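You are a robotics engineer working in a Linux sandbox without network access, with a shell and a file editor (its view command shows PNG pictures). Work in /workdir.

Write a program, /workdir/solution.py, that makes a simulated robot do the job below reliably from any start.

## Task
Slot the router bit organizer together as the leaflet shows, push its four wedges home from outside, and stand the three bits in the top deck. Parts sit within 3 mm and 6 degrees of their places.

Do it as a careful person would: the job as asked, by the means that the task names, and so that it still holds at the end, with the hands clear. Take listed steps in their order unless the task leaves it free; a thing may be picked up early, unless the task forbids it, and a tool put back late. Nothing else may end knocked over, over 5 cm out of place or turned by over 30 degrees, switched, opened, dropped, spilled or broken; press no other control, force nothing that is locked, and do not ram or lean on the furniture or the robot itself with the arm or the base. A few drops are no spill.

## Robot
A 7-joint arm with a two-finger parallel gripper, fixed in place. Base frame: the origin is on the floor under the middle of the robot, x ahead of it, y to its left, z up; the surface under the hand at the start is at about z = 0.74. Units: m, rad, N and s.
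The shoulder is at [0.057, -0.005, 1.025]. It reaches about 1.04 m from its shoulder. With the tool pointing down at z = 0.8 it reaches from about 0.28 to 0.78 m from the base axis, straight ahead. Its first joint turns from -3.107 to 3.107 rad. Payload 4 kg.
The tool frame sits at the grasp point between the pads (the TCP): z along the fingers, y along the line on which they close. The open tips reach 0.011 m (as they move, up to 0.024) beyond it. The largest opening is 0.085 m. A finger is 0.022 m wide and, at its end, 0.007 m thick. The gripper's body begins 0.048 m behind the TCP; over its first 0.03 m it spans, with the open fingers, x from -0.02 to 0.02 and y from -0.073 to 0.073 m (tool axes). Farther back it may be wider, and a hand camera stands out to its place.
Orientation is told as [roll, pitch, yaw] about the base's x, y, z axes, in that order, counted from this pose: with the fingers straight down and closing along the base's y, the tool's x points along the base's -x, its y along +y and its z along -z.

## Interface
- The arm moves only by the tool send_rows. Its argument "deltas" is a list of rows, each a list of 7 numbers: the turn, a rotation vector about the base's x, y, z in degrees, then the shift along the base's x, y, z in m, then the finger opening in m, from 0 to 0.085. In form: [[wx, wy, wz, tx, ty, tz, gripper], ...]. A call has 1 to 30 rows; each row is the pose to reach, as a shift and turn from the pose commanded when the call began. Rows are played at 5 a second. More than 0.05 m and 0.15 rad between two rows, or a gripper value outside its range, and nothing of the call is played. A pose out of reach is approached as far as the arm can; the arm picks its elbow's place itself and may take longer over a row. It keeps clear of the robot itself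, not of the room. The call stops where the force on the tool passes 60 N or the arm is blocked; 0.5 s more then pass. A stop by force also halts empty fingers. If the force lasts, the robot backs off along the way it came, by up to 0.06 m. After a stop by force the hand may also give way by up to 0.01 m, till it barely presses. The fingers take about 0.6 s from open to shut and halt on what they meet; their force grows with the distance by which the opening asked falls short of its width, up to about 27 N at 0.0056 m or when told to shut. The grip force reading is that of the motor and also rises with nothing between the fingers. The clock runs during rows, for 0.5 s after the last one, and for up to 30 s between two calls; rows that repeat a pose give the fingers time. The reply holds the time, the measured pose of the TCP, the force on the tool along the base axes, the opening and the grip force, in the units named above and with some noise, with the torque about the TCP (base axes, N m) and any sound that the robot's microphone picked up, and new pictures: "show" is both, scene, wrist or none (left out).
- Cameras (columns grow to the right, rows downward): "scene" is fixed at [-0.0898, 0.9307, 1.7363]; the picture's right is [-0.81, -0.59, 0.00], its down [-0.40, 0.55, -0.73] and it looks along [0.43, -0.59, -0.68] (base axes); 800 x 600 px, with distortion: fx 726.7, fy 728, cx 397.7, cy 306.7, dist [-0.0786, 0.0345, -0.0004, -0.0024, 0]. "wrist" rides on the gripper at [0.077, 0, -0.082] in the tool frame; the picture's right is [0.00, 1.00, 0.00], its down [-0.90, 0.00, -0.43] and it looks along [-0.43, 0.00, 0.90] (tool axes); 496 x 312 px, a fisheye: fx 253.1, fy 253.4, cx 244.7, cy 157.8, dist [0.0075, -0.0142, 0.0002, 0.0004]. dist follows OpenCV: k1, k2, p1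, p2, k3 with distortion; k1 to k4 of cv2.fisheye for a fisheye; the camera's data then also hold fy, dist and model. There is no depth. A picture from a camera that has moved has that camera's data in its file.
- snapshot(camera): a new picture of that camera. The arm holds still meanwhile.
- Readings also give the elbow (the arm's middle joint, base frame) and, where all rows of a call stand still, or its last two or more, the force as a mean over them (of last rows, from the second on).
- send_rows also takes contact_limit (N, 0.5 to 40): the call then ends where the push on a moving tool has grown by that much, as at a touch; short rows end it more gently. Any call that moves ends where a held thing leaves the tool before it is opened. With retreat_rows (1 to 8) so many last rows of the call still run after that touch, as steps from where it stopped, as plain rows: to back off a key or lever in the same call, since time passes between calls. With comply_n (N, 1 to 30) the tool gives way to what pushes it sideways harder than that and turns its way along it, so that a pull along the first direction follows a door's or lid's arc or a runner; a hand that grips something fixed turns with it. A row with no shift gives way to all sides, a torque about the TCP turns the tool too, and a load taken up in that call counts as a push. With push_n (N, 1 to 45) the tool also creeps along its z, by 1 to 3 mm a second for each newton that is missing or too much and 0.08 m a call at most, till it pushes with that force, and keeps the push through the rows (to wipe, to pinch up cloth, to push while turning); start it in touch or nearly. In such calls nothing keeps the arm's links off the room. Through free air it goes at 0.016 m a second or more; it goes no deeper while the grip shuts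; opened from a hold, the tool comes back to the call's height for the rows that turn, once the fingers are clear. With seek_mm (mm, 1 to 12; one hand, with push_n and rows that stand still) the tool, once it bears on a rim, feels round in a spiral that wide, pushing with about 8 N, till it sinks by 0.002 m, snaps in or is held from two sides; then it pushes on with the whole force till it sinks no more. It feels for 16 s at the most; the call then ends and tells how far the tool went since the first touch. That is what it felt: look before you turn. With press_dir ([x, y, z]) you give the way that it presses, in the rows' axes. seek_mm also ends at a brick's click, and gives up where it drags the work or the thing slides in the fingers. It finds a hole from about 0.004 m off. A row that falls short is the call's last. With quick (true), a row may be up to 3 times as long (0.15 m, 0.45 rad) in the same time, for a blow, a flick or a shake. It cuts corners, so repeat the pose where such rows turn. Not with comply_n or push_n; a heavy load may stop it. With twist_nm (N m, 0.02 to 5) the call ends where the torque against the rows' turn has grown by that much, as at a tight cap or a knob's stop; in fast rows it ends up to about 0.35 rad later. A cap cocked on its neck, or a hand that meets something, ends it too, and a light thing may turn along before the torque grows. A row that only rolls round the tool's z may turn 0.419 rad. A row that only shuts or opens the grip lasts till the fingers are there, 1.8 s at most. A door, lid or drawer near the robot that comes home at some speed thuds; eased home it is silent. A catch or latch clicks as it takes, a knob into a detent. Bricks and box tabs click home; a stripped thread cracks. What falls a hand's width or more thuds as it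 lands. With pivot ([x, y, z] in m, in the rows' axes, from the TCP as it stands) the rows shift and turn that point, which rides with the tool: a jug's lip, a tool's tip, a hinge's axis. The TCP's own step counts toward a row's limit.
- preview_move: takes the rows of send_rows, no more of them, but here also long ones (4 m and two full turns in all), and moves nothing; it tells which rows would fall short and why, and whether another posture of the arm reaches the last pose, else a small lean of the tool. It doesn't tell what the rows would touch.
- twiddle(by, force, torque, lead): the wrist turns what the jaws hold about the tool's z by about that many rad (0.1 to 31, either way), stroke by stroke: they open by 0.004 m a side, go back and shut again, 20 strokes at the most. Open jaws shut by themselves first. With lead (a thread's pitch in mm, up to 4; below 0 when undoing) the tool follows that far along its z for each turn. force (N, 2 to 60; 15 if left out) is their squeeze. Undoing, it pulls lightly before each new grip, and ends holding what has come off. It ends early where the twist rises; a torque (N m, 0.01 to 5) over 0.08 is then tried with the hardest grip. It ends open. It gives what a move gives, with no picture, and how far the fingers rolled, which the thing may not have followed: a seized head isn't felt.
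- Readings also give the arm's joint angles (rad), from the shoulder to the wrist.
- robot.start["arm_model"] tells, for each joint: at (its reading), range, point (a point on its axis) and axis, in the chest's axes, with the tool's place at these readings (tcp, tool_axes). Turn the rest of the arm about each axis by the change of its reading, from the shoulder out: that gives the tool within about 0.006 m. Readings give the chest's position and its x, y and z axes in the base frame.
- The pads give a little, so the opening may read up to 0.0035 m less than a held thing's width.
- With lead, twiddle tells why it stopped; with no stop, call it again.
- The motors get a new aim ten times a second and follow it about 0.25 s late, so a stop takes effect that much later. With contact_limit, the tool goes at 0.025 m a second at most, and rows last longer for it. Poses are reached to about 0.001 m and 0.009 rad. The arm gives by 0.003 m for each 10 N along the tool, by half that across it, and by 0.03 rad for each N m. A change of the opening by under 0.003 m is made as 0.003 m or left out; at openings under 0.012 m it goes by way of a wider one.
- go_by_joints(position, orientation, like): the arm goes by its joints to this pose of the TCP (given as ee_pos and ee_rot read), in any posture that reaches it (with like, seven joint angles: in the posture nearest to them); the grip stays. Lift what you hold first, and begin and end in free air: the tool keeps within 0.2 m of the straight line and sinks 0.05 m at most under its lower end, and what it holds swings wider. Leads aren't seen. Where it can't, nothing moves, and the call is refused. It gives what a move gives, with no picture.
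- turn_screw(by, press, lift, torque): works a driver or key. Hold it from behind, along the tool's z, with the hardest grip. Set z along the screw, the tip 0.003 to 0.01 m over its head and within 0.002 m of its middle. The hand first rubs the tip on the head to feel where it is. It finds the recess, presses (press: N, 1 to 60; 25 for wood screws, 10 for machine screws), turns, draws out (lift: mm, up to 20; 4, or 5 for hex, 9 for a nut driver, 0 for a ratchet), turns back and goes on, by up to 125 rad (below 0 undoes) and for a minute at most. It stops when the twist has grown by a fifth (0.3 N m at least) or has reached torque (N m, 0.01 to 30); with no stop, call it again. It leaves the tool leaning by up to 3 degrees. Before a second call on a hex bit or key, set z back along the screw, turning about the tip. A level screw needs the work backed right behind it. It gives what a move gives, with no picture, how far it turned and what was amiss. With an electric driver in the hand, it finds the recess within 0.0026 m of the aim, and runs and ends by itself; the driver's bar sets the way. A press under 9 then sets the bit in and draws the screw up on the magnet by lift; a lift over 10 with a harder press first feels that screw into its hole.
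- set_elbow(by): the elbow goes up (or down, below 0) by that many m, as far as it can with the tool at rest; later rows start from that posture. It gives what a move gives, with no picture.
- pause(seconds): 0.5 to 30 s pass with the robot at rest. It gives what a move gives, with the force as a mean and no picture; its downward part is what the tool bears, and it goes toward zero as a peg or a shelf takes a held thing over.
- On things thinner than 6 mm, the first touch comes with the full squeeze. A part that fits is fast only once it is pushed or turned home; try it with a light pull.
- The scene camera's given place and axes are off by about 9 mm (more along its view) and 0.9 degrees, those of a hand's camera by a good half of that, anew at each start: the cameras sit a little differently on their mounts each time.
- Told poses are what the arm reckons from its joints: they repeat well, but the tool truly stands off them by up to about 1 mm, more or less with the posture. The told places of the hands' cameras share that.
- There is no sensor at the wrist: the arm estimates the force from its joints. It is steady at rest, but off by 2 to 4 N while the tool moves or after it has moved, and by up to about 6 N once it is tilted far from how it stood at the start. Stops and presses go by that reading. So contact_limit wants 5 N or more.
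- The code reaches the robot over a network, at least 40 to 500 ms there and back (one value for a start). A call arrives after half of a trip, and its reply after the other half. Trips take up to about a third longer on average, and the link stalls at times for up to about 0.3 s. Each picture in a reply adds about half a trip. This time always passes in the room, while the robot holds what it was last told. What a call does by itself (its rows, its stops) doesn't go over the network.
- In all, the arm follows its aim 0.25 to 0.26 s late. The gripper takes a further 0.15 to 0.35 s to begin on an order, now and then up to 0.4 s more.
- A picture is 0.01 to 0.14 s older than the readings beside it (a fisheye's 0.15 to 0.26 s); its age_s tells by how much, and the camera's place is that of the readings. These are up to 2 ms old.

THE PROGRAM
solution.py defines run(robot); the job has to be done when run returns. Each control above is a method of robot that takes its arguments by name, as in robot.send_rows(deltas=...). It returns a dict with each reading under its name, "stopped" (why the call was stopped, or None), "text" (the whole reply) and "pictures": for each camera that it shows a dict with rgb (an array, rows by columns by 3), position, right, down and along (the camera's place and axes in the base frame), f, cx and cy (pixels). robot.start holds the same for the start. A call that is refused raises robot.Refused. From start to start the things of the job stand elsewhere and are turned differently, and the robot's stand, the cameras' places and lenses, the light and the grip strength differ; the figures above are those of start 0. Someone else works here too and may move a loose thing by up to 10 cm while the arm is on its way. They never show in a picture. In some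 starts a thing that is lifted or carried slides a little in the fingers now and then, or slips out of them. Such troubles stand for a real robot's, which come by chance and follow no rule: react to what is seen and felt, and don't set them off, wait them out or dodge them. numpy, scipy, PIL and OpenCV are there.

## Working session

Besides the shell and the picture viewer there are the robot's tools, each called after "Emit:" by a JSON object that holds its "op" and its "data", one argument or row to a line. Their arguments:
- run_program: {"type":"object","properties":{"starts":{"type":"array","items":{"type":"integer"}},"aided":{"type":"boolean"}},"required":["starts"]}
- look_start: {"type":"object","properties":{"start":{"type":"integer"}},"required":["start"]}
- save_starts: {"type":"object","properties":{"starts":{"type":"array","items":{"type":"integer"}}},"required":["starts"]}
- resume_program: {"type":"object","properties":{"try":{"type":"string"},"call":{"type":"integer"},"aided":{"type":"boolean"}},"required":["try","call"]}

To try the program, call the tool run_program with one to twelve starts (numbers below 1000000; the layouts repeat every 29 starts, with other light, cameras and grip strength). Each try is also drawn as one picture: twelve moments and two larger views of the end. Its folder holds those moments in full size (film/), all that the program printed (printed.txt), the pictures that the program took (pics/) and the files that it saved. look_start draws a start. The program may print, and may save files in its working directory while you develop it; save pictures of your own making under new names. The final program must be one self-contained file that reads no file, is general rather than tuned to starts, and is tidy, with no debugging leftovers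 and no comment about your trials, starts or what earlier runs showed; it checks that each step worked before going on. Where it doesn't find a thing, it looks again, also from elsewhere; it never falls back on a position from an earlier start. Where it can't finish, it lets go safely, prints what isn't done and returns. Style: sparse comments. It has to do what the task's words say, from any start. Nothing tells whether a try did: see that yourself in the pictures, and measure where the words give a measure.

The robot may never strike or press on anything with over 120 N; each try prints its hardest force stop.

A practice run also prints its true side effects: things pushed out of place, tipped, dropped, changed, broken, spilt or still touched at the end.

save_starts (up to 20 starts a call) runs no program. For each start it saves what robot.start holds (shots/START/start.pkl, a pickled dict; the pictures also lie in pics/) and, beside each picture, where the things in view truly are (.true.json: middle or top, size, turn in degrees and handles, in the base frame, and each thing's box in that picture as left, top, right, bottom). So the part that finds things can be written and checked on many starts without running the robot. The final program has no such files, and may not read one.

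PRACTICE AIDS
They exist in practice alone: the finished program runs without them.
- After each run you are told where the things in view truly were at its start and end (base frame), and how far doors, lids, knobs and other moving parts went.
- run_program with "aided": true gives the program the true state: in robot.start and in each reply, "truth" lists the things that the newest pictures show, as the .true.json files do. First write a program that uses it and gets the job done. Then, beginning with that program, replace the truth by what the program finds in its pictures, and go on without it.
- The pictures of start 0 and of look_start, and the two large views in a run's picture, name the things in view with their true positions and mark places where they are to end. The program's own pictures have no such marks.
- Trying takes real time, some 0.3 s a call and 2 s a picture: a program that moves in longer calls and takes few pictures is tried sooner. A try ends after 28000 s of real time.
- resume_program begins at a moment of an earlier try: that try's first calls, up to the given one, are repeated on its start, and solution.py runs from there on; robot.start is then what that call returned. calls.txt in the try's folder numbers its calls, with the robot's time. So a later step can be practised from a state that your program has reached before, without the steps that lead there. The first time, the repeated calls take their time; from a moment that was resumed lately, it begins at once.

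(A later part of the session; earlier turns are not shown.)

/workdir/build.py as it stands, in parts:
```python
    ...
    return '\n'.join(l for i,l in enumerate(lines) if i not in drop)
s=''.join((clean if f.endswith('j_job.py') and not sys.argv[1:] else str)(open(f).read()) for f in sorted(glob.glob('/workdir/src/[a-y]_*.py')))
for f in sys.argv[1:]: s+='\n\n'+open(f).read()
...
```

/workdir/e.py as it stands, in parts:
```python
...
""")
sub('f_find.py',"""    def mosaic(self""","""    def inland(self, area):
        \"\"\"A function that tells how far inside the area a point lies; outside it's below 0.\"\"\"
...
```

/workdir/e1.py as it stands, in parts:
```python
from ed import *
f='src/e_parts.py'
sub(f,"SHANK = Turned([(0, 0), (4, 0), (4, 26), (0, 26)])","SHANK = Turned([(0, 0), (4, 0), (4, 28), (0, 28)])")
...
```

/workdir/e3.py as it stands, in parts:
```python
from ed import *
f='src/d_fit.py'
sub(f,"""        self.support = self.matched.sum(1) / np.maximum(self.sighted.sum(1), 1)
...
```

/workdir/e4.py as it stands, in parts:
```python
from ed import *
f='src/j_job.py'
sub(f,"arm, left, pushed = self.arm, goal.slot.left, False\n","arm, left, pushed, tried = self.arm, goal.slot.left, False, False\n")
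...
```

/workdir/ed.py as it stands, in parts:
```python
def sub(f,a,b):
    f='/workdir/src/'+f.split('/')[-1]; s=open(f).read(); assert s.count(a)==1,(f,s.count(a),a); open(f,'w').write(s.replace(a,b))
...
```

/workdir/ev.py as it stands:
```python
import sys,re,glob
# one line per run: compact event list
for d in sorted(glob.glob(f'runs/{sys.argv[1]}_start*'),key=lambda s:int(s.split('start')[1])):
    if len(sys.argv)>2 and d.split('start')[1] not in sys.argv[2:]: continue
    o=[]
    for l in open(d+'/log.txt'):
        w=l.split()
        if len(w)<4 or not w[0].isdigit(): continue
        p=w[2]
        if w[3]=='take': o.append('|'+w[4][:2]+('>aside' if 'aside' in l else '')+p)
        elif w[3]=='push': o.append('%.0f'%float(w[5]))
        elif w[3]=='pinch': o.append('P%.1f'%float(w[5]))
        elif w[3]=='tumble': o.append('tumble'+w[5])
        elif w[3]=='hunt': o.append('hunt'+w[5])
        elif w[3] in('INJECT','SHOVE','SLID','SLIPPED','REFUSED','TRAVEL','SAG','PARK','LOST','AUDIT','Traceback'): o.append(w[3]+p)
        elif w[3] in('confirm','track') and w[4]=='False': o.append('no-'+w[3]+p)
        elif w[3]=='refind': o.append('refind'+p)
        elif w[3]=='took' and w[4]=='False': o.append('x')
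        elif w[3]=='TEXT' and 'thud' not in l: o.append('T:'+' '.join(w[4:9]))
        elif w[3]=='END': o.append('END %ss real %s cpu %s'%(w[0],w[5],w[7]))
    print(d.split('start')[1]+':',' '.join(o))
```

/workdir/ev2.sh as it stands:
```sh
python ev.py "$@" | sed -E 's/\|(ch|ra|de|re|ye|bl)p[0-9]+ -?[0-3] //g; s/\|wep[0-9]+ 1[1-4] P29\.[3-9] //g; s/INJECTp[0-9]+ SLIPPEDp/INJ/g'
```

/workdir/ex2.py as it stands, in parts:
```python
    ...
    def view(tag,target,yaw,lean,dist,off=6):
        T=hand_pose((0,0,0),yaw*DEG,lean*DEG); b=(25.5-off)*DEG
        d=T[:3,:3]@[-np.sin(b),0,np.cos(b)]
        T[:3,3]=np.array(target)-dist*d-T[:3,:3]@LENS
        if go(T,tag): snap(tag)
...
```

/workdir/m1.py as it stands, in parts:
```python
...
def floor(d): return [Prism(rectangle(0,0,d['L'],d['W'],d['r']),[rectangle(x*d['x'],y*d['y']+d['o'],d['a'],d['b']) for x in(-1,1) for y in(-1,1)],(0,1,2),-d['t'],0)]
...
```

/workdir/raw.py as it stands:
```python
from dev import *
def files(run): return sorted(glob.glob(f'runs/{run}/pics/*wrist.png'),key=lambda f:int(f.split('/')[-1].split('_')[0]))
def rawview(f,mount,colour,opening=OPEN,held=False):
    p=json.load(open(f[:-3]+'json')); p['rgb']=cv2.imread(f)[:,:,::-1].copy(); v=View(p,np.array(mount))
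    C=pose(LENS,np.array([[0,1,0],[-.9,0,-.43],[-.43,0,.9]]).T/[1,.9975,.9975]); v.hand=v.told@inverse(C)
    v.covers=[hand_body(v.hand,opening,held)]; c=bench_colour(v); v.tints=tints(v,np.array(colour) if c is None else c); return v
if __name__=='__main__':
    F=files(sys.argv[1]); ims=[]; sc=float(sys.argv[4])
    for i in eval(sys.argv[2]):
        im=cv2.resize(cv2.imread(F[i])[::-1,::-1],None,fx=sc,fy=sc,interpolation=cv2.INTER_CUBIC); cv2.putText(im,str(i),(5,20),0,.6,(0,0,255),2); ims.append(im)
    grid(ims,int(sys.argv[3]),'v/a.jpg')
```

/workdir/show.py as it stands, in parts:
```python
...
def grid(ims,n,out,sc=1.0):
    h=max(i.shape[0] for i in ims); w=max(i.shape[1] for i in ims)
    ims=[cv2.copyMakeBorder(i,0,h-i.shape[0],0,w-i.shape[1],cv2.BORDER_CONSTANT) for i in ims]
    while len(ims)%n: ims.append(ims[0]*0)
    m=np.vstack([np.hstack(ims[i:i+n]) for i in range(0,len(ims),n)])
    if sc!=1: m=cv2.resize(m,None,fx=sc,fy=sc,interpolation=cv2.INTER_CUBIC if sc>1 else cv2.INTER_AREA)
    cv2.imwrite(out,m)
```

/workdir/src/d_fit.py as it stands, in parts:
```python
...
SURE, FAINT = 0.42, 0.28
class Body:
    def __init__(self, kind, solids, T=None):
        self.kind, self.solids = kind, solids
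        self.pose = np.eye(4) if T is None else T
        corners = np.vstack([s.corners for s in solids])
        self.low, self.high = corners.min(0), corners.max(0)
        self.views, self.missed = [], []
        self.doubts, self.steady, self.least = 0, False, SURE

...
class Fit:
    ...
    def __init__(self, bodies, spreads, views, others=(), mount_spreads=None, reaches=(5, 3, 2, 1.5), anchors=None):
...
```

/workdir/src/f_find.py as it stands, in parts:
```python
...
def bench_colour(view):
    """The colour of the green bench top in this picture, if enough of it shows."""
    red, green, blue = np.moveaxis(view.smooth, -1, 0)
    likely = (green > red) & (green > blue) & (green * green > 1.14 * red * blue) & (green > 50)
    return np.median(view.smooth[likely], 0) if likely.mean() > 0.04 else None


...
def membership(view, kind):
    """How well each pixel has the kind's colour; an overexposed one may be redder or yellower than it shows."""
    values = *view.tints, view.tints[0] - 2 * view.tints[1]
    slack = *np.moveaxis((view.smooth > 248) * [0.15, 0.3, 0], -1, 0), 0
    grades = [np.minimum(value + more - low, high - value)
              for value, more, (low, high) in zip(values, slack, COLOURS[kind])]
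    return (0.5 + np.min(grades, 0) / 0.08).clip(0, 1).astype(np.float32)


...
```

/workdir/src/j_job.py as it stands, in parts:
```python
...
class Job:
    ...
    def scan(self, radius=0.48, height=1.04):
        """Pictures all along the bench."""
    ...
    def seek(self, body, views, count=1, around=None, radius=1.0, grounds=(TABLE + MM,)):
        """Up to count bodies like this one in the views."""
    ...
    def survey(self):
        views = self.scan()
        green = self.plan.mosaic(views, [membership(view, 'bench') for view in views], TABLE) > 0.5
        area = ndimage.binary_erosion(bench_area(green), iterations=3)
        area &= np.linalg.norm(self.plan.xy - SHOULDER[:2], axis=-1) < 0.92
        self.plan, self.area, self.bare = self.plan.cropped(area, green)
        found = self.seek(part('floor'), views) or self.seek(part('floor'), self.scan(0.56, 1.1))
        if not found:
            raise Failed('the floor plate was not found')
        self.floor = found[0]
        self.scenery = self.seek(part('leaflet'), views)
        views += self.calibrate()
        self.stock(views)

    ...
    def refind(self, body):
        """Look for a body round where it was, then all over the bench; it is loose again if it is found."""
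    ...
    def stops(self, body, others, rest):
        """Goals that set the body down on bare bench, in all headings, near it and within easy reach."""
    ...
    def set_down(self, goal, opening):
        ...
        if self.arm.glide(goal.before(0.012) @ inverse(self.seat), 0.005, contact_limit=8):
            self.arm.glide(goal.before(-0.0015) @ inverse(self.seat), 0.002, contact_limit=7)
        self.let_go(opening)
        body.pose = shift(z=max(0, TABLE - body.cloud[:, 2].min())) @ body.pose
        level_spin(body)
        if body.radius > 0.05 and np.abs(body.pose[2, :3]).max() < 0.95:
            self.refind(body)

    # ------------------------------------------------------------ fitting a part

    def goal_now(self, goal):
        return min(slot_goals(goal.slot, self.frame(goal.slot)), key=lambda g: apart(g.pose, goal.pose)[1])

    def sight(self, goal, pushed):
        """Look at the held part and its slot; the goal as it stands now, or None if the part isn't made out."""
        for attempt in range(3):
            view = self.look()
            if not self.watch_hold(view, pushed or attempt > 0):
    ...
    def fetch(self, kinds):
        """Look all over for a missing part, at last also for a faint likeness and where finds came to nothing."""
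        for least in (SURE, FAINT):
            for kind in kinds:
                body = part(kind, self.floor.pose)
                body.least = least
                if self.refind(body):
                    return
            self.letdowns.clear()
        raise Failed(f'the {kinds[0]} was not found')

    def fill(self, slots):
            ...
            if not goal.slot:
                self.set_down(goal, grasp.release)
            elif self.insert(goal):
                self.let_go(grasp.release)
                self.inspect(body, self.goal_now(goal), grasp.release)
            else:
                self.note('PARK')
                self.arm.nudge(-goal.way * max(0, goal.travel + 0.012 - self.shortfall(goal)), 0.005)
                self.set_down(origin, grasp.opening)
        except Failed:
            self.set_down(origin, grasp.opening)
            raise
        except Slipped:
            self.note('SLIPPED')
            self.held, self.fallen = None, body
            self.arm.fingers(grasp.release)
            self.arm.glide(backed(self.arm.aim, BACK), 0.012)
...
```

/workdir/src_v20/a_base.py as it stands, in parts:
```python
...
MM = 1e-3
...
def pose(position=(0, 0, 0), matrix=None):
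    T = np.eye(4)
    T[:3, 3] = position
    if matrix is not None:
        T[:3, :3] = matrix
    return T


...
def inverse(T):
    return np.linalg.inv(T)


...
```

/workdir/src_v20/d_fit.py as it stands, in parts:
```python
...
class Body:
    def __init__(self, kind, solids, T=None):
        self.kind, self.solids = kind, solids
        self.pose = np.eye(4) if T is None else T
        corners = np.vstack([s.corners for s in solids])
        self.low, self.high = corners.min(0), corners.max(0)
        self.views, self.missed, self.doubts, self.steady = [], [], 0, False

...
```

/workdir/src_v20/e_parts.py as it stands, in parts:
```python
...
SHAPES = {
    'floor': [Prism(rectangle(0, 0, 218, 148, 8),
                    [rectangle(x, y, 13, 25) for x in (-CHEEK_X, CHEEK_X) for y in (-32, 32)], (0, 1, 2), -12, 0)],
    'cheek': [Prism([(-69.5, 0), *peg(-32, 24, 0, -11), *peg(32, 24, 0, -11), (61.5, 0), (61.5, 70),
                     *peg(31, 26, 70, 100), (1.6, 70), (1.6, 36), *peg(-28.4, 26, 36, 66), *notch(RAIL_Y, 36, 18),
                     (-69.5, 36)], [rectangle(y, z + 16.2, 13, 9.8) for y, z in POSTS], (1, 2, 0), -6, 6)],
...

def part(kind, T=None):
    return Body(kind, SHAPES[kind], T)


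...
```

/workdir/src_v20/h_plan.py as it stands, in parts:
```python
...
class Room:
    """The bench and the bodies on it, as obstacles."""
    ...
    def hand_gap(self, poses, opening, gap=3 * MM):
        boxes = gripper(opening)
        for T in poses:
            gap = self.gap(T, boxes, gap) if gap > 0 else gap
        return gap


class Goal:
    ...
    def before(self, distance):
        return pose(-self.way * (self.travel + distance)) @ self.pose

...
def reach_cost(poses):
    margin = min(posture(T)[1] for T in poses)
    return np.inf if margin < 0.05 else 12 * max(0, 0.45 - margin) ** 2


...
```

```bash
cd /workdir; cp -r src src_v21; cat > q5.py <<'E'
from raw import *
F=files('034_start140'); ims=[]; print(len(F))
for i in (2,3,4,8):
    v=rawview(F[i],np.zeros(6),[130,155,130.]); print(bench_colour(v))
    ims+= [v.rgb[::-1,::-1,::-1], np.dstack([(membership(v,k)*255).astype(np.uint8) for k in ('leaflet','bench','floor')])[::-1,::-1]]
grid([np.ascontiguousarray(x) for x in ims[::2]+ims[1::2]],4,'v/a.jpg')
E
python q5.py
```

```text
13
[196.4076 228.947  192.8174]
[208.5399 242.6362 199.257 ]
[206.4755 237.1296 194.5175]
[209.7896 237.3785 196.6556]
```

View /workdir/v/a.jpg

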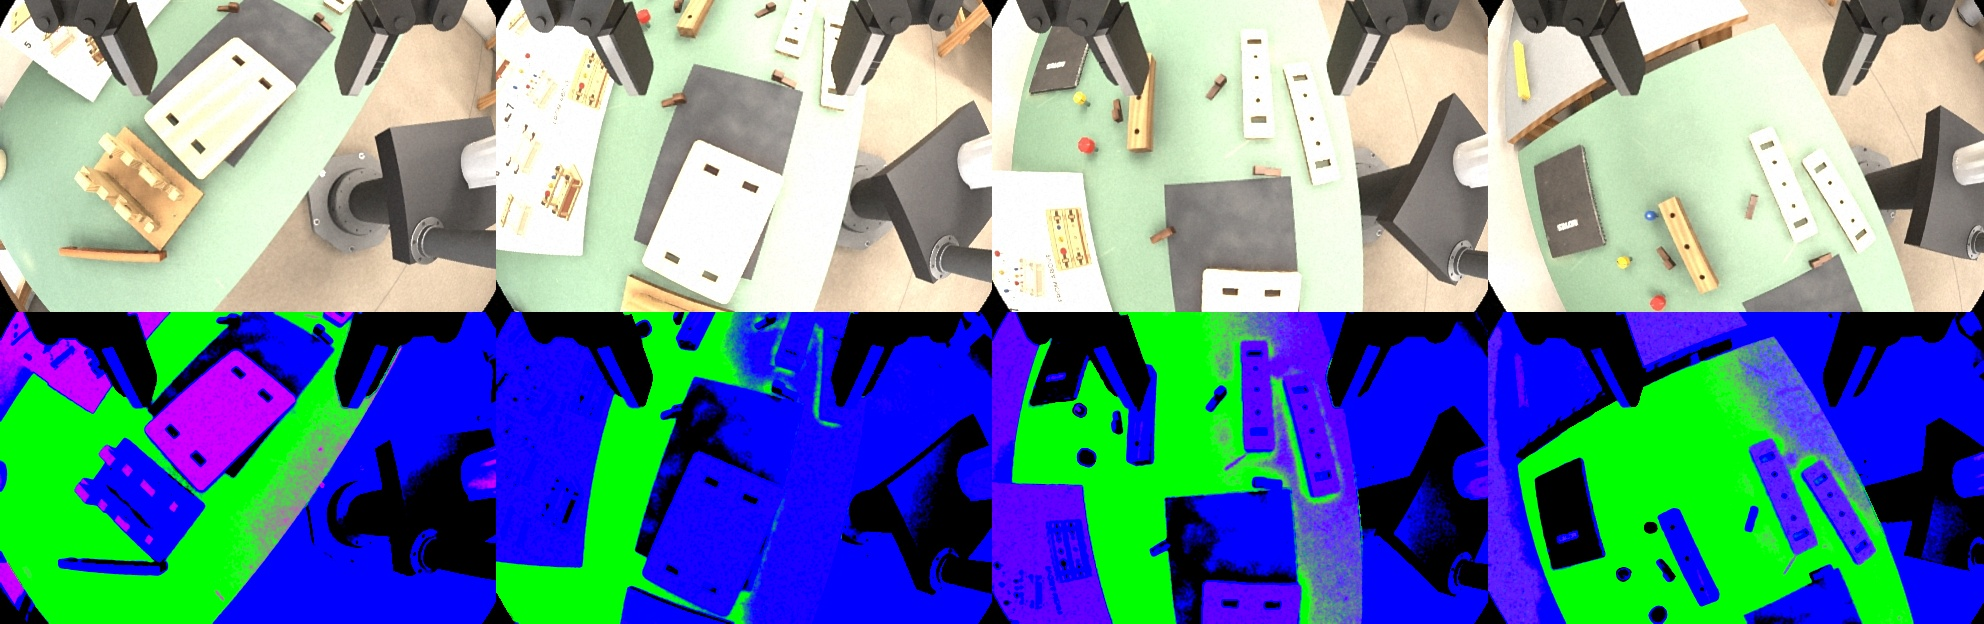

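```bash
cd /workdir; cat > q6.py <<'E'
from raw import *
L={}
for d in sorted(glob.glob('runs/0*_start*')):
    F=files(d[5:])
    if len(F)<8 or not F[0].endswith('000_wrist.png'): continue
    s=int(d.split('start')[1])
    if s in L: continue
    C=[bench_colour(rawview(f,np.zeros(6),[130,155,130.])) for f in F[:7]]; c0=C[0]; C=[c for c in C[1:] if c is not None]
    L[s]=np.r_[np.median(C,0),max(c[1] for c in C),0 if c0 is None else c0[1]]
o=sorted(L,key=lambda s:L[s][1]); print(len(o),np.percentile([L[s][1] for s in o],[5,25,50,75,90,95]))
for s in o[:4]+o[-9:]: print(s,L[s].round())
E
python q6.py
```

```text
125 [121.7775 141.5675 151.4577 164.0917 174.479  179.3152]
136 [ 89. 107.  89. 128. 121.]
132 [100. 115.  97. 138.  99.]
17 [ 96. 116.  93. 125. 139.]
0 [ 98. 117.  98. 133. 157.]
93 [150. 176. 154. 200. 158.]
20 [152. 176. 149. 210. 167.]
21 [152. 180. 157. 215. 191.]
57 [157. 182. 151. 192. 172.]
84 [170. 188. 152. 238. 172.]
96 [159. 193. 164. 228. 194.]
89 [179. 203. 172. 234. 176.]
123 [187. 205. 175. 215. 218.]
140 [208. 240. 198. 254. 242.]
```

Emit:
{"op": "save_starts", "data": {
  "starts": [1000,1001,1002,1003,1004,1005,1006,1007,1008,1009,1010,1011,1012,1013,1014,1015,1016,1017,1018,1019]
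}}

```text
shots/1000: start.pkl, pics/000_scene.true.json, pics/000_wrist.true.json
shots/1001: start.pkl, pics/000_scene.true.json, pics/000_wrist.true.json
shots/1002: start.pkl, pics/000_scene.true.json, pics/000_wrist.true.json
shots/1003: start.pkl, pics/000_scene.true.json, pics/000_wrist.true.json
shots/1004: start.pkl, pics/000_scene.true.json, pics/000_wrist.true.json
shots/1005: start.pkl, pics/000_scene.true.json, pics/000_wrist.true.json
shots/1006: start.pkl, pics/000_scene.true.json, pics/000_wrist.true.json
shots/1007: start.pkl, pics/000_scene.true.json, pics/000_wrist.true.json
shots/1008: start.pkl, pics/000_scene.true.json, pics/000_wrist.true.json
shots/1009: start.pkl, pics/000_scene.true.json, pics/000_wrist.true.json
shots/1010: start.pkl, pics/000_scene.true.json, pics/000_wrist.true.json
shots/1011: start.pkl, pics/000_scene.true.json, pics/000_wrist.true.json
shots/1012: start.pkl, pics/000_scene.true.json, pics/000_wrist.true.json
shots/1013: start.pkl, pics/000_scene.true.json, pics/000_wrist.true.json
shots/1014: start.pkl, pics/000_scene.true.json, pics/000_wrist.true.json
shots/1015: start.pkl, pics/000_scene.true.json, pics/000_wrist.true.json
shots/1016: start.pkl, pics/000_scene.true.json, pics/000_wrist.true.json
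shots/1017: start.pkl, pics/000_scene.true.json, pics/000_wrist.true.json
shots/1018: start.pkl, pics/000_scene.true.json, pics/000_wrist.true.json
shots/1019: start.pkl, pics/000_scene.true.json, pics/000_wrist.true.json
```

```bash
cd /workdir; cat > e5.py <<'E'
from ed import *
sub('f_find.py','''an overexposed one may be redder or yellower than it shows."""''','''an overexposed one may be redder, yellower or brighter."""''')
sub('f_find.py','''    slack = *np.moveaxis((view.smooth > 248) * [0.15, 0.3, 0], -1, 0), 0
''','''    red, green, _ = np.moveaxis(view.smooth > 247, -1, 0)
    slack = 0.15 * red, 0.3 * green, 0.15 * green, 0
''')
sub('d_fit.py','''    def __init__(self, kind, solids, T=None):
        self.kind, self.solids = kind, solids
''','''    def __init__(self, kind, solids, T=None, least=SURE):
        self.kind, self.solids, self.least = kind, solids, least
''')
sub('d_fit.py',"self.views, self.missed = [], []\n        self.doubts, self.steady, self.least = 0, False, SURE","self.views, self.missed, self.doubts, self.steady = [], [], 0, False")
sub('e_parts.py','''def part(kind, T=None):
    return Body(kind, SHAPES[kind], T)''','''def part(kind, T=None, least=SURE):
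    return Body(kind, SHAPES[kind], T, least)''')
sub('j_job.py','''            for kind in kinds:
                body = part(kind, self.floor.pose)
                body.least = least
                if self.refind(body):
                    return
''','''            if any(self.refind(part(kind, self.floor.pose, least)) for kind in kinds):
                return
''')
sub('j_job.py',"self.seek(part('floor'), self.scan(0.56, 1.1))","self.seek(part('floor', least=FAINT), self.scan(0.56, 1.1))")
E
python e5.py; python build.py hook.py; grep -n -B2 -A32 "p27.*take\|take rail" runs/034_start139/log.txt | grep -v "trk s" | cut -c1-175 | head -60
```

```text
59-128 c62 p27    adopt right cheek astray 0.94 short 0.57 F 0
60-128 c62 p27 FILL 4 ['rail']
61:128 c62 p27  take rail [112. 732. 758.] cost 1.6 lean 15 open 30/24 seat [24.8  0.  34.1] -> rail
62-132 c64 p28    conf s [0.78 0.88 0.9  0.  ] F 0
63-132 c64 p28   confirm True [-0.37  0.98 -0.34 -0.29 -0.14 -0.14] z 739.9
64-134 c66 p29    conf s [0.83 0.79 0.95 0.  ] F 0
65-134 c66 p29   confirm True [ 0.4   0.08  0.01 -0.02 -0.04 -0.03] z 740.0
66-139 c70 p30    conf s [0.82 0.78 0.95 0.  ] F 0
67-139 c70 p30   confirm True [ 0.02 -0.04  0.06 -0.01 -0.    0.01] z 740.1
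68-141 c72 p31    gripped d [-0.17  0.61 -0.55 -0.03  0.1   0.1 ] s 0.81 F 0
69-143 c73 p31  took True opening 11.9
70-149 c75 p32    inhand d [ 0.3  -0.    0.29  0.   -0.08  0.  ] s [0.79 0.79] F 0
72-149 c75 p32   track True [ 0.03 -0.03  0.26 -0.14 -0.06  0.13] [ 0.01  0.08  0.03 -0.02 -0.    0.04] [ 0.05 -0.03  0.05  0.01 -0.01 -0.02]
73-149 c75 p32    miss astray 1.29 short 67.45 F 0
74-152 c77 p33    inhand d [ 0.24 -0.    0.3   0.   -0.1   0.  ] s [0.84 0.84] F 0
76-152 c77 p33   track True [-0.3  -0.12 -0.02 -0.08  0.    0.06] [0. 0. 0. 0. 0. 0.] [-0.03  0.04 -0.02  0.02  0.   -0.07]
77-152 c77 p33    miss astray 0.6 short 39.06 F 0
78-163 c79 p33   STOP stopped in row 19: the force on the tool changed by as much as was asked; the commanded po F [ 0.7 -0.5  0.3]
79-163 c79 p33    push short 14.91 off [-1.13  0.59 14.91] rot [ 0.38  0.05 -0.09] F [ 0.7 -0.5  0.3]
80-171 c81 p33   STOP stopped in row 5: the force on the tool changed by as much as was asked; the commanded pos F [ 0.8 -0.8  2. ]
81-171 c81 p33    push short 12.92 off [-0.56  0.35 12.92] rot [ 0.11 -0.18 -0.05] F [ 0.8 -0.8  2. ]
82-179 c83 p33   STOP stopped in row 5: the force on the tool changed by as much as was asked; the commanded pos F [ 0.  -0.6  0.6]
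83-179 c83 p33    push short 11.77 off [-0.97  0.24 11.77] rot [ 0.11 -0.52 -0.22] F [ 0.  -0.6  0.6]
84-187 c85 p33   STOP stopped in row 5: the force on the tool changed by as much as was asked; the commanded pos F [-0.2 -3.1  3.5]
85-187 c85 p33    push short 11.62 off [-0.92  0.23 11.62] rot [-0.17 -0.18 -0.12] F [-0.2 -3.1  3.5]
86-187 c86 p34    inhand d [-1.19 -0.   -0.22  0.    2.93  0.  ] s [0.74 0.76] F 0
87-187 c86 p34    SLID F 0
89-187 c86 p34   track True [ 1.64  0.9   0.07  0.26 -0.47 -1.67] [0. 0. 0. 0. 0. 0.] [-0.1  -0.29  0.05  0.    0.01 -0.1 ]
90-187 c86 p34    miss astray 6.0 short 10.43 F 0
91-191 c88 p35    inhand d [-0.19 -0.   -0.22  0.    0.13  0.  ] s [0.77 0.77] F 0
93-191 c88 p35   track True [ 0.98 -1.06 -0.25 -0.11  0.26  0.86] [0. 0. 0. 0. 0. 0.] [-0.09 -0.05 -0.08  0.03  0.   -0.04]
--
150-326 c133 p42   TEXT out of reach, approached as far as the arm can: row 3 (row 3: joint 4 at its end (1 is at the shoulder); short by 0.01 m and 0.0 rad)
151-326 c133 p42 FILL 5 ['rail']
152:326 c133 p42  take rail [108. 691. 814.] cost 0.5 lean 8 open 30/24 seat [26.4  0.  34.4] -> rail
153-328 c135 p43    conf s [0.18 0.18 0.58 0.  ] F 0
154-328 c135 p43   confirm False [0. 0. 0. 0. 0. 0.] z 795.9
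156-340 c141 p46   track True [ 0.78  0.29  0.15 -0.05  0.27 -0.01]
157-340 c141 p46    hunt s 0.27 F 0
158-354 c147 p49    hunt s 0.56 F 0
159-354 c147 p49   refind rail True [ 81. 698. 746.] [-0.01 -0.99 -0.14]
160-354 c147 p49  took False opening 85.3
161-354 c147 p49 FILL 6 ['rail']
162:354 c147 p49  take rail [ 81. 698. 746.] cost 21.1 lean 8 open 53/47 seat [  0.  -22.8  17.5] -> aside
163-369 c149 p50    conf s [0.76 0.86 0.94 2.  ] F 0
164-369 c149 p50   confirm True [  -0.19   -1.93   35.36 -173.82    0.43   -0.02] z 738.9
165-369 c149 p50  took False opening 85.3
166-369 c149 p50 FILL 7 ['rail']
167:369 c149 p50  take rail [ 82. 698. 746.] cost 20.4 lean 2 open 53/47 seat [40.  19.8 17.5] -> aside
168-377 c151 p51    conf s [0.69 0.63 0.96 0.  ] F 0
169-377 c151 p51   confirm True [-0.02  0.42  0.32  0.61  0.01  0.26] z 739.3
170-379 c153 p52    conf s [0.81 0.86 0.97 0.  ] F 0
171-379 c153 p52   confirm True [-0.13  0.71 -0.26  0.76 -0.07 -0.28] z 740.0
172-385 c157 p53    conf s [0.9  0.95 0.98 0.  ] F 0
173-385 c157 p53   confirm True [-0.1   0.22 -0.09  0.41  0.02  0.02] z 740.2
174-388 c159 p54    gripped d [-0.62  0.62 -0.63 -0.14 -0.09 -0.27] s 0.88 F 0
175-390 c160 p54  took True opening 35.1
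176-393 c162 p55    inhand d [-0.2   0.    0.27  0.   -0.03  0.  ] s [0.92 0.92] F 0
177-400 c166 p55 FILL 8 ['rail']
178:400 c166 p55  take rail [-124.  688.  746.] cost 17.0 lean 30 open 23/30 seat [90.8 23.1 10.8] -> aside
```

Emit:
{"op": "run_program", "data": {
  "starts": [140],
  "aided": true
}}

```text
start 140: the program ran to its end; ended at 748 s after 380 calls; force stops 0; side effects: none; picture: runs/036_start140/film.png
truly, at the start (base frame, m): organizer floor middle [0.24, 0.509, 0.748], turned 128.0 degrees; stepped cheek middle [0.139, 0.627, 0.798], turned -45.0 degrees; stepped cheek middle [0.097, 0.669, 0.798], turned -45.0 degrees; notched rail middle [0.011, 0.723, 0.758], turned 87.0 degrees; drilled deck middle [0.389, 0.18, 0.746], turned -39.0 degrees; locking wedge middle [0.447, 0.475, 0.751], turned -111.0 degrees; locking wedge middle [0.655, 0.38, 0.75], turned 149.0 degrees; drilled deck middle [0.502, 0.183, 0.746], turned -48.0 degrees; locking wedge middle [0.389, 0.292, 0.75], turned 37.0 degrees; locking wedge middle [0.543, 0.239, 0.75], turned -86.0 degrees; red router bit middle [0.637, 0.458, 0.762], turned 14.0 degrees; yellow router bit middle [0.72, 0.414, 0.765], turned -18.0 degrees; blue router bit middle [0.698, 0.313, 0.766], turned -4.0 degrees
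truly, at the end (base frame, m): organizer floor middle [0.239, 0.508, 0.748], turned 127.0 degrees; stepped cheek middle [0.192, 0.566, 0.798], turned -54.0 degrees; stepped cheek middle [0.282, 0.446, 0.798], turned -53.0 degrees; notched rail middle [0.197, 0.477, 0.772], turned -53.0 degrees; drilled deck middle [0.264, 0.526, 0.83], turned -53.0 degrees; locking wedge middle [0.264, 0.429, 0.812], turned -53.0 degrees; locking wedge middle [0.311, 0.464, 0.846], turned -53.0 degrees; drilled deck middle [0.217, 0.491, 0.796], turned -53.0 degrees; locking wedge middle [0.218, 0.588, 0.846], turned 126.0 degrees; locking wedge middle [0.171, 0.554, 0.812], turned 127.0 degrees; red router bit middle [0.24, 0.56, 0.83], turned 65.0 degrees; yellow router bit middle [0.264, 0.527, 0.833], turned 32.0 degrees; blue router bit middle [0.289, 0.493, 0.834], turned 46.0 degrees
The organizer is built and the bits stand in it.
```

```bash
cd /workdir; sh ev2.sh 036; sed -n 94,149p runs/034_start139/log.txt | grep -E "track|miss|inhand|PARK|TRAVEL|jump|push" | sed 's/ F .*//' | cut -c1-150 | awk 'NR<34'; python rv.py 034_start139 "[32,33,34,35,37,39]" 3 1
```

```text
140: SLIDp16 SLIDp34 |dep36 SLIPPEDp40 hunt0.75 refindp43 |dep52 SLIDp57 -0 |wep69 SAGp74 12 P29.6 |wep77 SAGp82 12 P29.6 |blp93 SLIDp98 1 AUDITp120 END 748s real 1031 cpu 74
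191 c88 p35    miss astray 2.73 short 40.05
202 c90 p35    push short 13.65 off [ 0.23 -0.26 13.65] rot [ 0.18 -0.15  0.32]
210 c92 p35    push short 12.98 off [-0.25 -0.33 12.98] rot [ 0.24  0.14 -0.07]
218 c94 p35    push short 11.84 off [ 0.44 -0.47 11.84] rot [ 0.24 -0.38 -0.06]
226 c96 p35    push short 11.67 off [ 0.4  -0.09 11.67] rot [ 0.07 -0.09 -0.27]
226 c97 p36    inhand d [-1.57 -0.    0.    0.    3.96  0.  ] s [0.42 0.76]
226 c97 p36   track True [-0.34 -0.03  0.21  0.09  0.4  -0.08] [-0.  0.  0.  0.  0.  0.] [-0.06 -0.1  -0.03  0.01  0.02 -0.09]
226 c97 p36    miss astray 7.95 short 9.44
231 c99 p37    inhand d [-0.24 -0.   -0.16  0.    1.62  0.  ] s [0.78 0.79]
231 c99 p37   track True [-0.12  0.1  -0.01 -0.11  0.02 -0.5 ] [ 0.   -0.03  0.    0.    0.    0.  ] [-0.03 -0.07  0.02  0.   -0.03 -0.17]
231 c99 p37    miss astray 3.68 short 38.29
234 c101 p38    inhand d [ 0.08 -0.   -0.12  0.   -0.13  0.  ] s [0.8 0.8]
234 c101 p38   track True [ 3.94 -0.43 -0.57  0.2   0.95 -0.24] [ 0.  0. -0.  0.  0.  0.] [-0.24 -0.03 -0.01 -0.02  0.11 -0.06]
234 c101 p38    miss astray 5.27 short 40.18
237 c103 p39    inhand d [ 0.1  -0.   -0.08  0.    0.09  0.  ] s [0.75 0.78]
237 c103 p39   track True [-0.13  0.37  0.21 -0.03 -0.17  0.02] [0. 0. 0. 0. 0. 0.] [-0.22 -0.04 -0.03 -0.01  0.1   0.04]
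237 c103 p39    miss astray 1.61 short 39.01
248 c105 p39    push short 16.49 off [ 0.13  0.13 16.49] rot [0.09 0.07 0.29]
257 c107 p39    push short 12.73 off [-0.44 -0.27 12.73] rot [ 0.2  -0.04  0.19]
265 c109 p39    push short 12.2 off [ 0.19 -0.13 12.2 ] rot [0.09 0.07 0.06]
273 c111 p39    push short 11.69 off [ 0.47 -0.04 11.69] rot [ 0.21 -0.16  0.07]
273 c112 p40    inhand d [-2.33 -0.   -0.22  0.    7.18  0.  ] s [0.6  0.71]
273 c112 p40   track True [ 2.5   0.14  0.39  0.46 -1.07 -0.93] [-0.07 -0.22  0.03 -0.01 -0.   -0.07] [-0.02 -0.13 -0.09  0.01 -0.05  0.11]
273 c112 p40    miss astray 11.47 short 8.4
277 c114 p41    inhand d [ 0.01 -0.   -0.57  0.    0.    0.  ] s [0.74 0.74]
277 c114 p41   track True [ 0.42 -0.01 -0.29 -0.64 -0.14  0.18] [-0.13 -0.18  0.05 -0.   -0.02 -0.06] [ 0.07 -0.   -0.06  0.05 -0.08  0.06]
277 c114 p41    miss astray 1.37 short 38.7
279 c115 p41    PARK
291 c119 p41   jump [ 1.47  0.64 -0.03  1.03  0.    1.48 -0.2 ]
298 c122 p41   jump [ 1.47  0.64 -0.03  1.04  0.    1.48 -0.2 ]
304 c125 p41   jump [ 1.47  0.64 -0.03  1.03  0.01  1.49 -0.2 ]
311 c128 p41   jump [ 1.46  0.64 -0.04  1.03  0.01  1.48 -0.21]
311 c128 p41   TRAVEL FAILED [0.12 0.76 0.81]
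```

View /workdir/v/a.jpg

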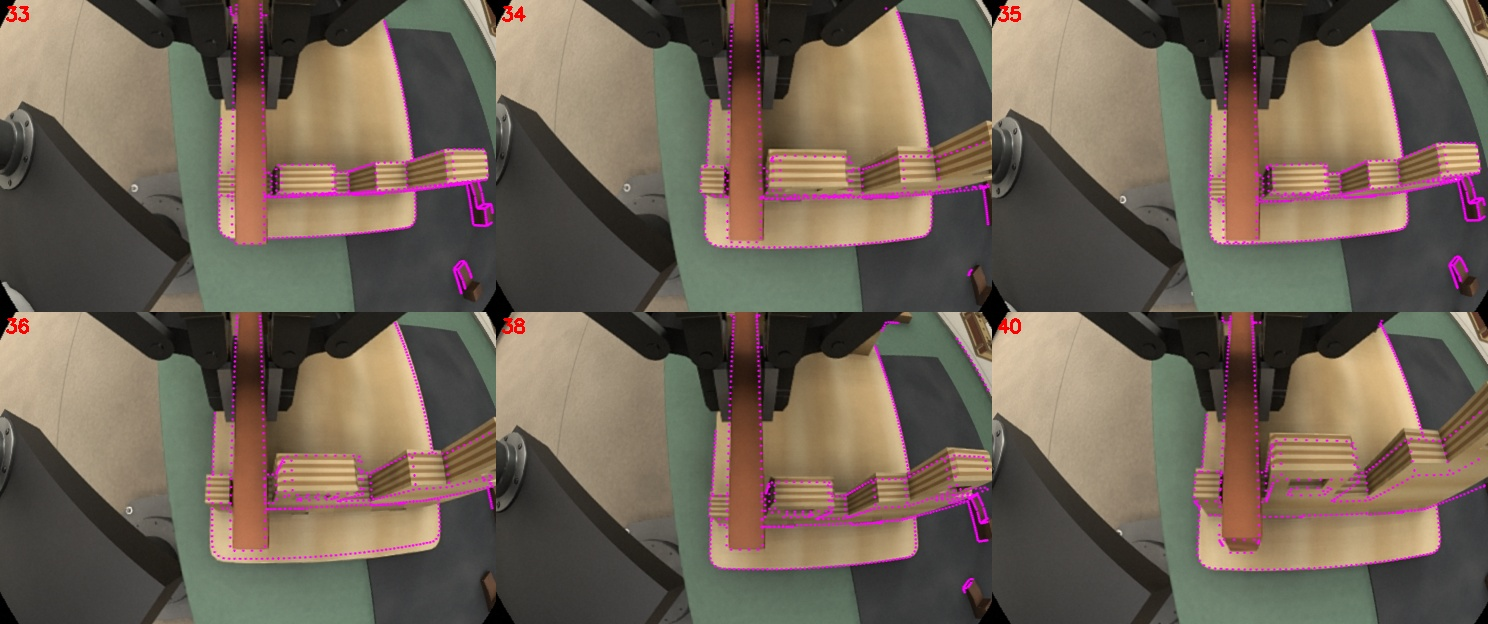

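```bash
cd /workdir; cat > e5.py <<'E'
from ed import *
sub('j_job.py','''    # ------------------------------------------------------------ fitting a part
''','''    def park(self, origin, opening):
        """Put the held part back, or else down in the same way where the hand can get to as it holds it now."""
        room, rest = Room(self.bodies), pose((0, 0, 0), origin.pose[:3, :3])
        for goal in itertools.chain([origin], self.stops(self.held, self.bodies, rest), [origin]):
            poses = [goal.before(height) @ inverse(self.seat) for height in (0, 0.035)]
            if reach_cost(poses) < 1.5 and room.hand_gap(poses, opening) > 0.5 * MM:
                break
        self.set_down(goal, opening)

    # ------------------------------------------------------------ fitting a part
''')
s=open('src/j_job.py').read(); assert s.count('self.set_down(origin, grasp.opening)')==2
open('src/j_job.py','w').write(s.replace('self.set_down(origin, grasp.opening)','self.park(origin, grasp.opening)'))
E
python e5.py; awk '$3~/^p(8[3-9]|9[0-9]|10[0-5])$/' runs/034_start133/log.txt | grep -E "take|conf s|refind" | sed 's/ F .*//; s/ seat.*->/ ->/' | cut -c1-110 | head -32;  python rv.py 034_start133 "[85,86,88,90,92,93]" 3 1
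```

```text
508 c258 p83  take wedge [765. 422. 751.] cost 6.7 lean 25 open 36/30 -> aside
512 c260 p84    conf s [0.81 0.95 0.93 0.  ]
514 c262 p85    conf s [0.77 0.87 0.94 0.  ]
520 c266 p86    conf s [0. 0. 0. 0.]
520 c266 p86    conf s [0.02 0.   0.   0.  ]
524 c268 p86  take wedge [767. 420. 750.] cost 7.2 lean 24 open 36/30 -> aside
531 c270 p87    conf s [0.05 0.   0.01 6.  ]
544 c276 p90   refind wedge True [821. 393. 751.] [ 0.01 -0.03  1.  ]
544 c276 p90  take wedge [821. 393. 751.] cost 11.1 lean 32 open 61/55 -> aside
552 c278 p91    conf s [0.74 0.89 0.9  0.  ]
554 c280 p92    conf s [0.8  0.88 0.97 0.  ]
560 c284 p93    conf s [0.72 0.91 0.9  0.  ]
566 c287 p93  take wedge [822. 392. 750.] cost 11.9 lean 30 open 61/55 -> aside
583 c293 p94    conf s [0.19 0.04 0.33 3.  ]
603 c302 p97   refind wedge True [834. 384. 752.] [ 0.01 -0.04  1.  ]
603 c302 p97  take wedge [834. 384. 752.] cost 14.1 lean 32 open 61/55 -> aside
610 c304 p98    conf s [0.79 0.87 0.9  0.  ]
613 c306 p99    conf s [0.82 0.94 0.96 0.  ]
619 c310 p100    conf s [0.77 0.94 0.92 0.  ]
625 c313 p100  take wedge [835. 384. 751.] cost 8.9 lean 30 open 36/30 -> aside
641 c318 p101    conf s [0.27 0.43 0.28 2.  ]
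661 c327 p104   refind wedge True [846. 377. 751.] [-0.01 -0.03  1.  ]
661 c327 p104  take wedge [846. 377. 751.] cost 8.3 lean 32 open 36/30 -> aside
681 c333 p105    conf s [0.54 0.66 0.56 0.  ]
```

View /workdir/v/a.jpg

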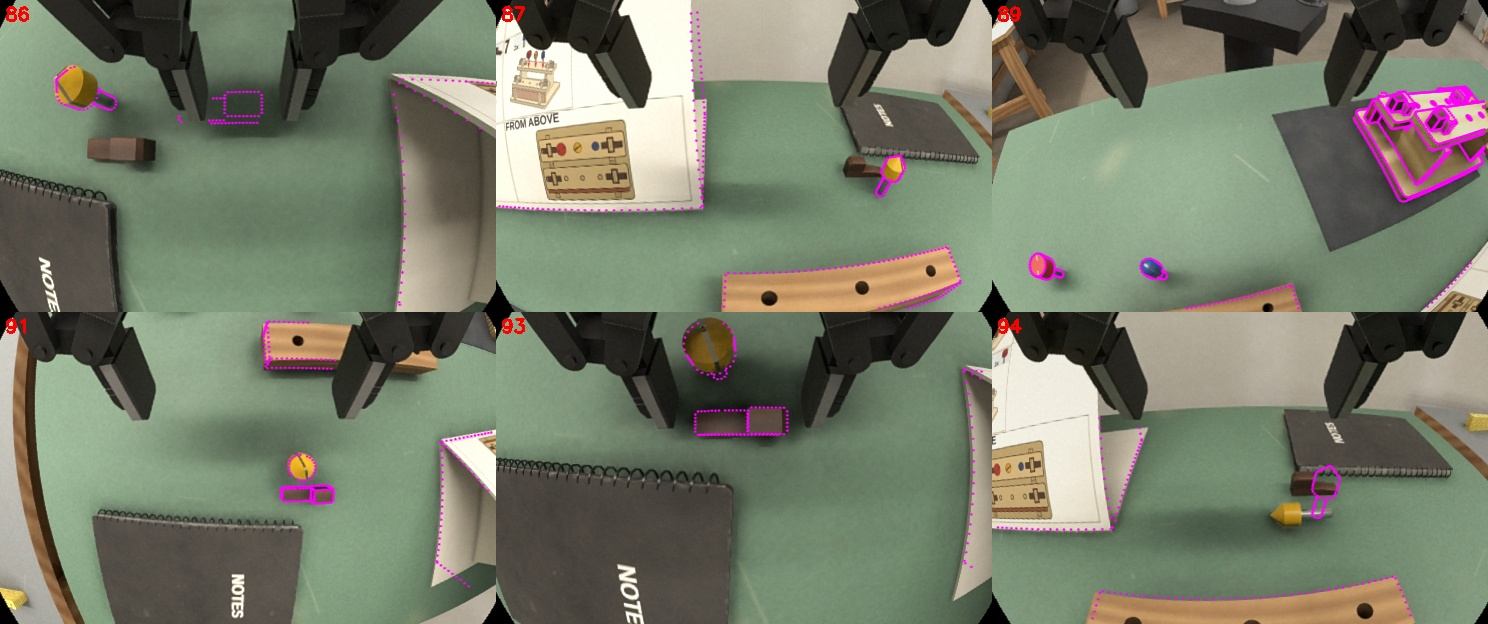

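```bash
cd /workdir && ls && wc -l src/*.py && cat build.py && cat chk.py | head -60
```

```text
au.py
build.py
ca.py
cal0.npy
cal0.py
cal0b.npy
cb.py
cb0.pkl
cb1.pkl
chk.py
colours.pkl
cr.py
crops.py
dev.py
dims.py
dims2.py
dr.py
dr2.py
e.py
e1.py
e2.py
e3.py
e4.py
e5.py
ed.py
ev.py
ev2.sh
ex2.py
ex3.py
ex4.py
fails.pkl
fe.py
geo.py
gs.py
hb.py
hb2.py
held.py
hook.py
inject.py
k0.py
lg.sh
log.txt
m1.py
maps.py
mont.py
nc.py
o1.txt
o2.txt
o3.txt
o4.txt
p1.py
p2.py
p3.py
p4.py
p5.py
p6.py
pics
pl.py
pl2.py
pl3.py
pl4.py
probe.py
q1.py
q2.py
q3.py
q4.py
q5.py
q6.py
q7.py
r1.py
raw.py
red.pkl
res.py
resume_state.py
rt.py
runs
rv.py
sb.py
sg.sh
sheet.py
shots
show.py
sm.py
sm2.py
solution.py
solution_v20.py
src
src_v13
src_v14
src_v15
src_v16
src_v17
src_v18
src_v19
src_v20
src_v21
start0
sv.py
t1.py
t2.py
t3.py
t4.py
t5.py
t6.py
tk.py
tr.py
tw.py
v
zs.py
    81 src/a_base.py
   142 src/b_shapes.py
    72 src/c_camera.py
   211 src/d_fit.py
    81 src/e_parts.py
   251 src/f_find.py
   163 src/f_hunt.py
   143 src/g_arm.py
   298 src/h_plan.py
   808 src/j_job.py
  2250 total
import ast,glob,sys
def clean(text):
    lines=text.split('\n'); drop=set()
    for n in ast.walk(ast.parse(text)):
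        if isinstance(n,ast.Expr) and isinstance(n.value,ast.Call) and ast.unparse(n.value.func)=='self.note': drop|=set(range(n.lineno-1,n.end_lineno))
        if isinstance(n,ast.FunctionDef) and n.name=='note': drop|=set(range(n.lineno-1,n.end_lineno+1))
    return '\n'.join(l for i,l in enumerate(lines) if i not in drop)
s=''.join((clean if f.endswith('j_job.py') and not sys.argv[1:] else str)(open(f).read()) for f in sorted(glob.glob('/workdir/src/[a-y]_*.py')))
for f in sys.argv[1:]: s+='\n\n'+open(f).read()
open('/workdir/solution.py','w').write(s)
import sys,numpy as np
# order: floor, cheek, cheek, rail, deck, wedge, wedge, deck, wedge, wedge, red, yellow, blue (x y z yaw, mm/deg)
N=dict(c=[(s*75,-4,798) for s in(-1,1)],r=[(0,-52.75,772)],d=[(0,-28.4,796),(0,31,830)],w=[(s*77,y,z) for s in(-1,1) for y,z in((-28.4,812),(31,846))],R=[(-42,31,830)],Y=[(0,31,833)],B=[(42,31,834)])
for line in sys.stdin:
    name,rest=line.split(':'); P=np.array([[float(v) for v in p.split()] for p in rest.split(';')]); f=P[0]; best=None
    for h in(0,180):
        a=np.radians(f[3]+h); R=np.array([[np.cos(a),np.sin(a)],[-np.sin(a),np.cos(a)]])
        e=[min(np.linalg.norm(np.r_[R@(p[:2]-f[:2]),p[2]]-n) for n in N[k]) for k,p in zip('ccrdwwdwwRYB',P[1:])]
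        if best is None or max(e)<max(best): best=e
    print(name,'worst mm %.1f'%max(best),'worst deg',np.abs((P[1:10,3]-f[3]+90)%180-90).max())
```

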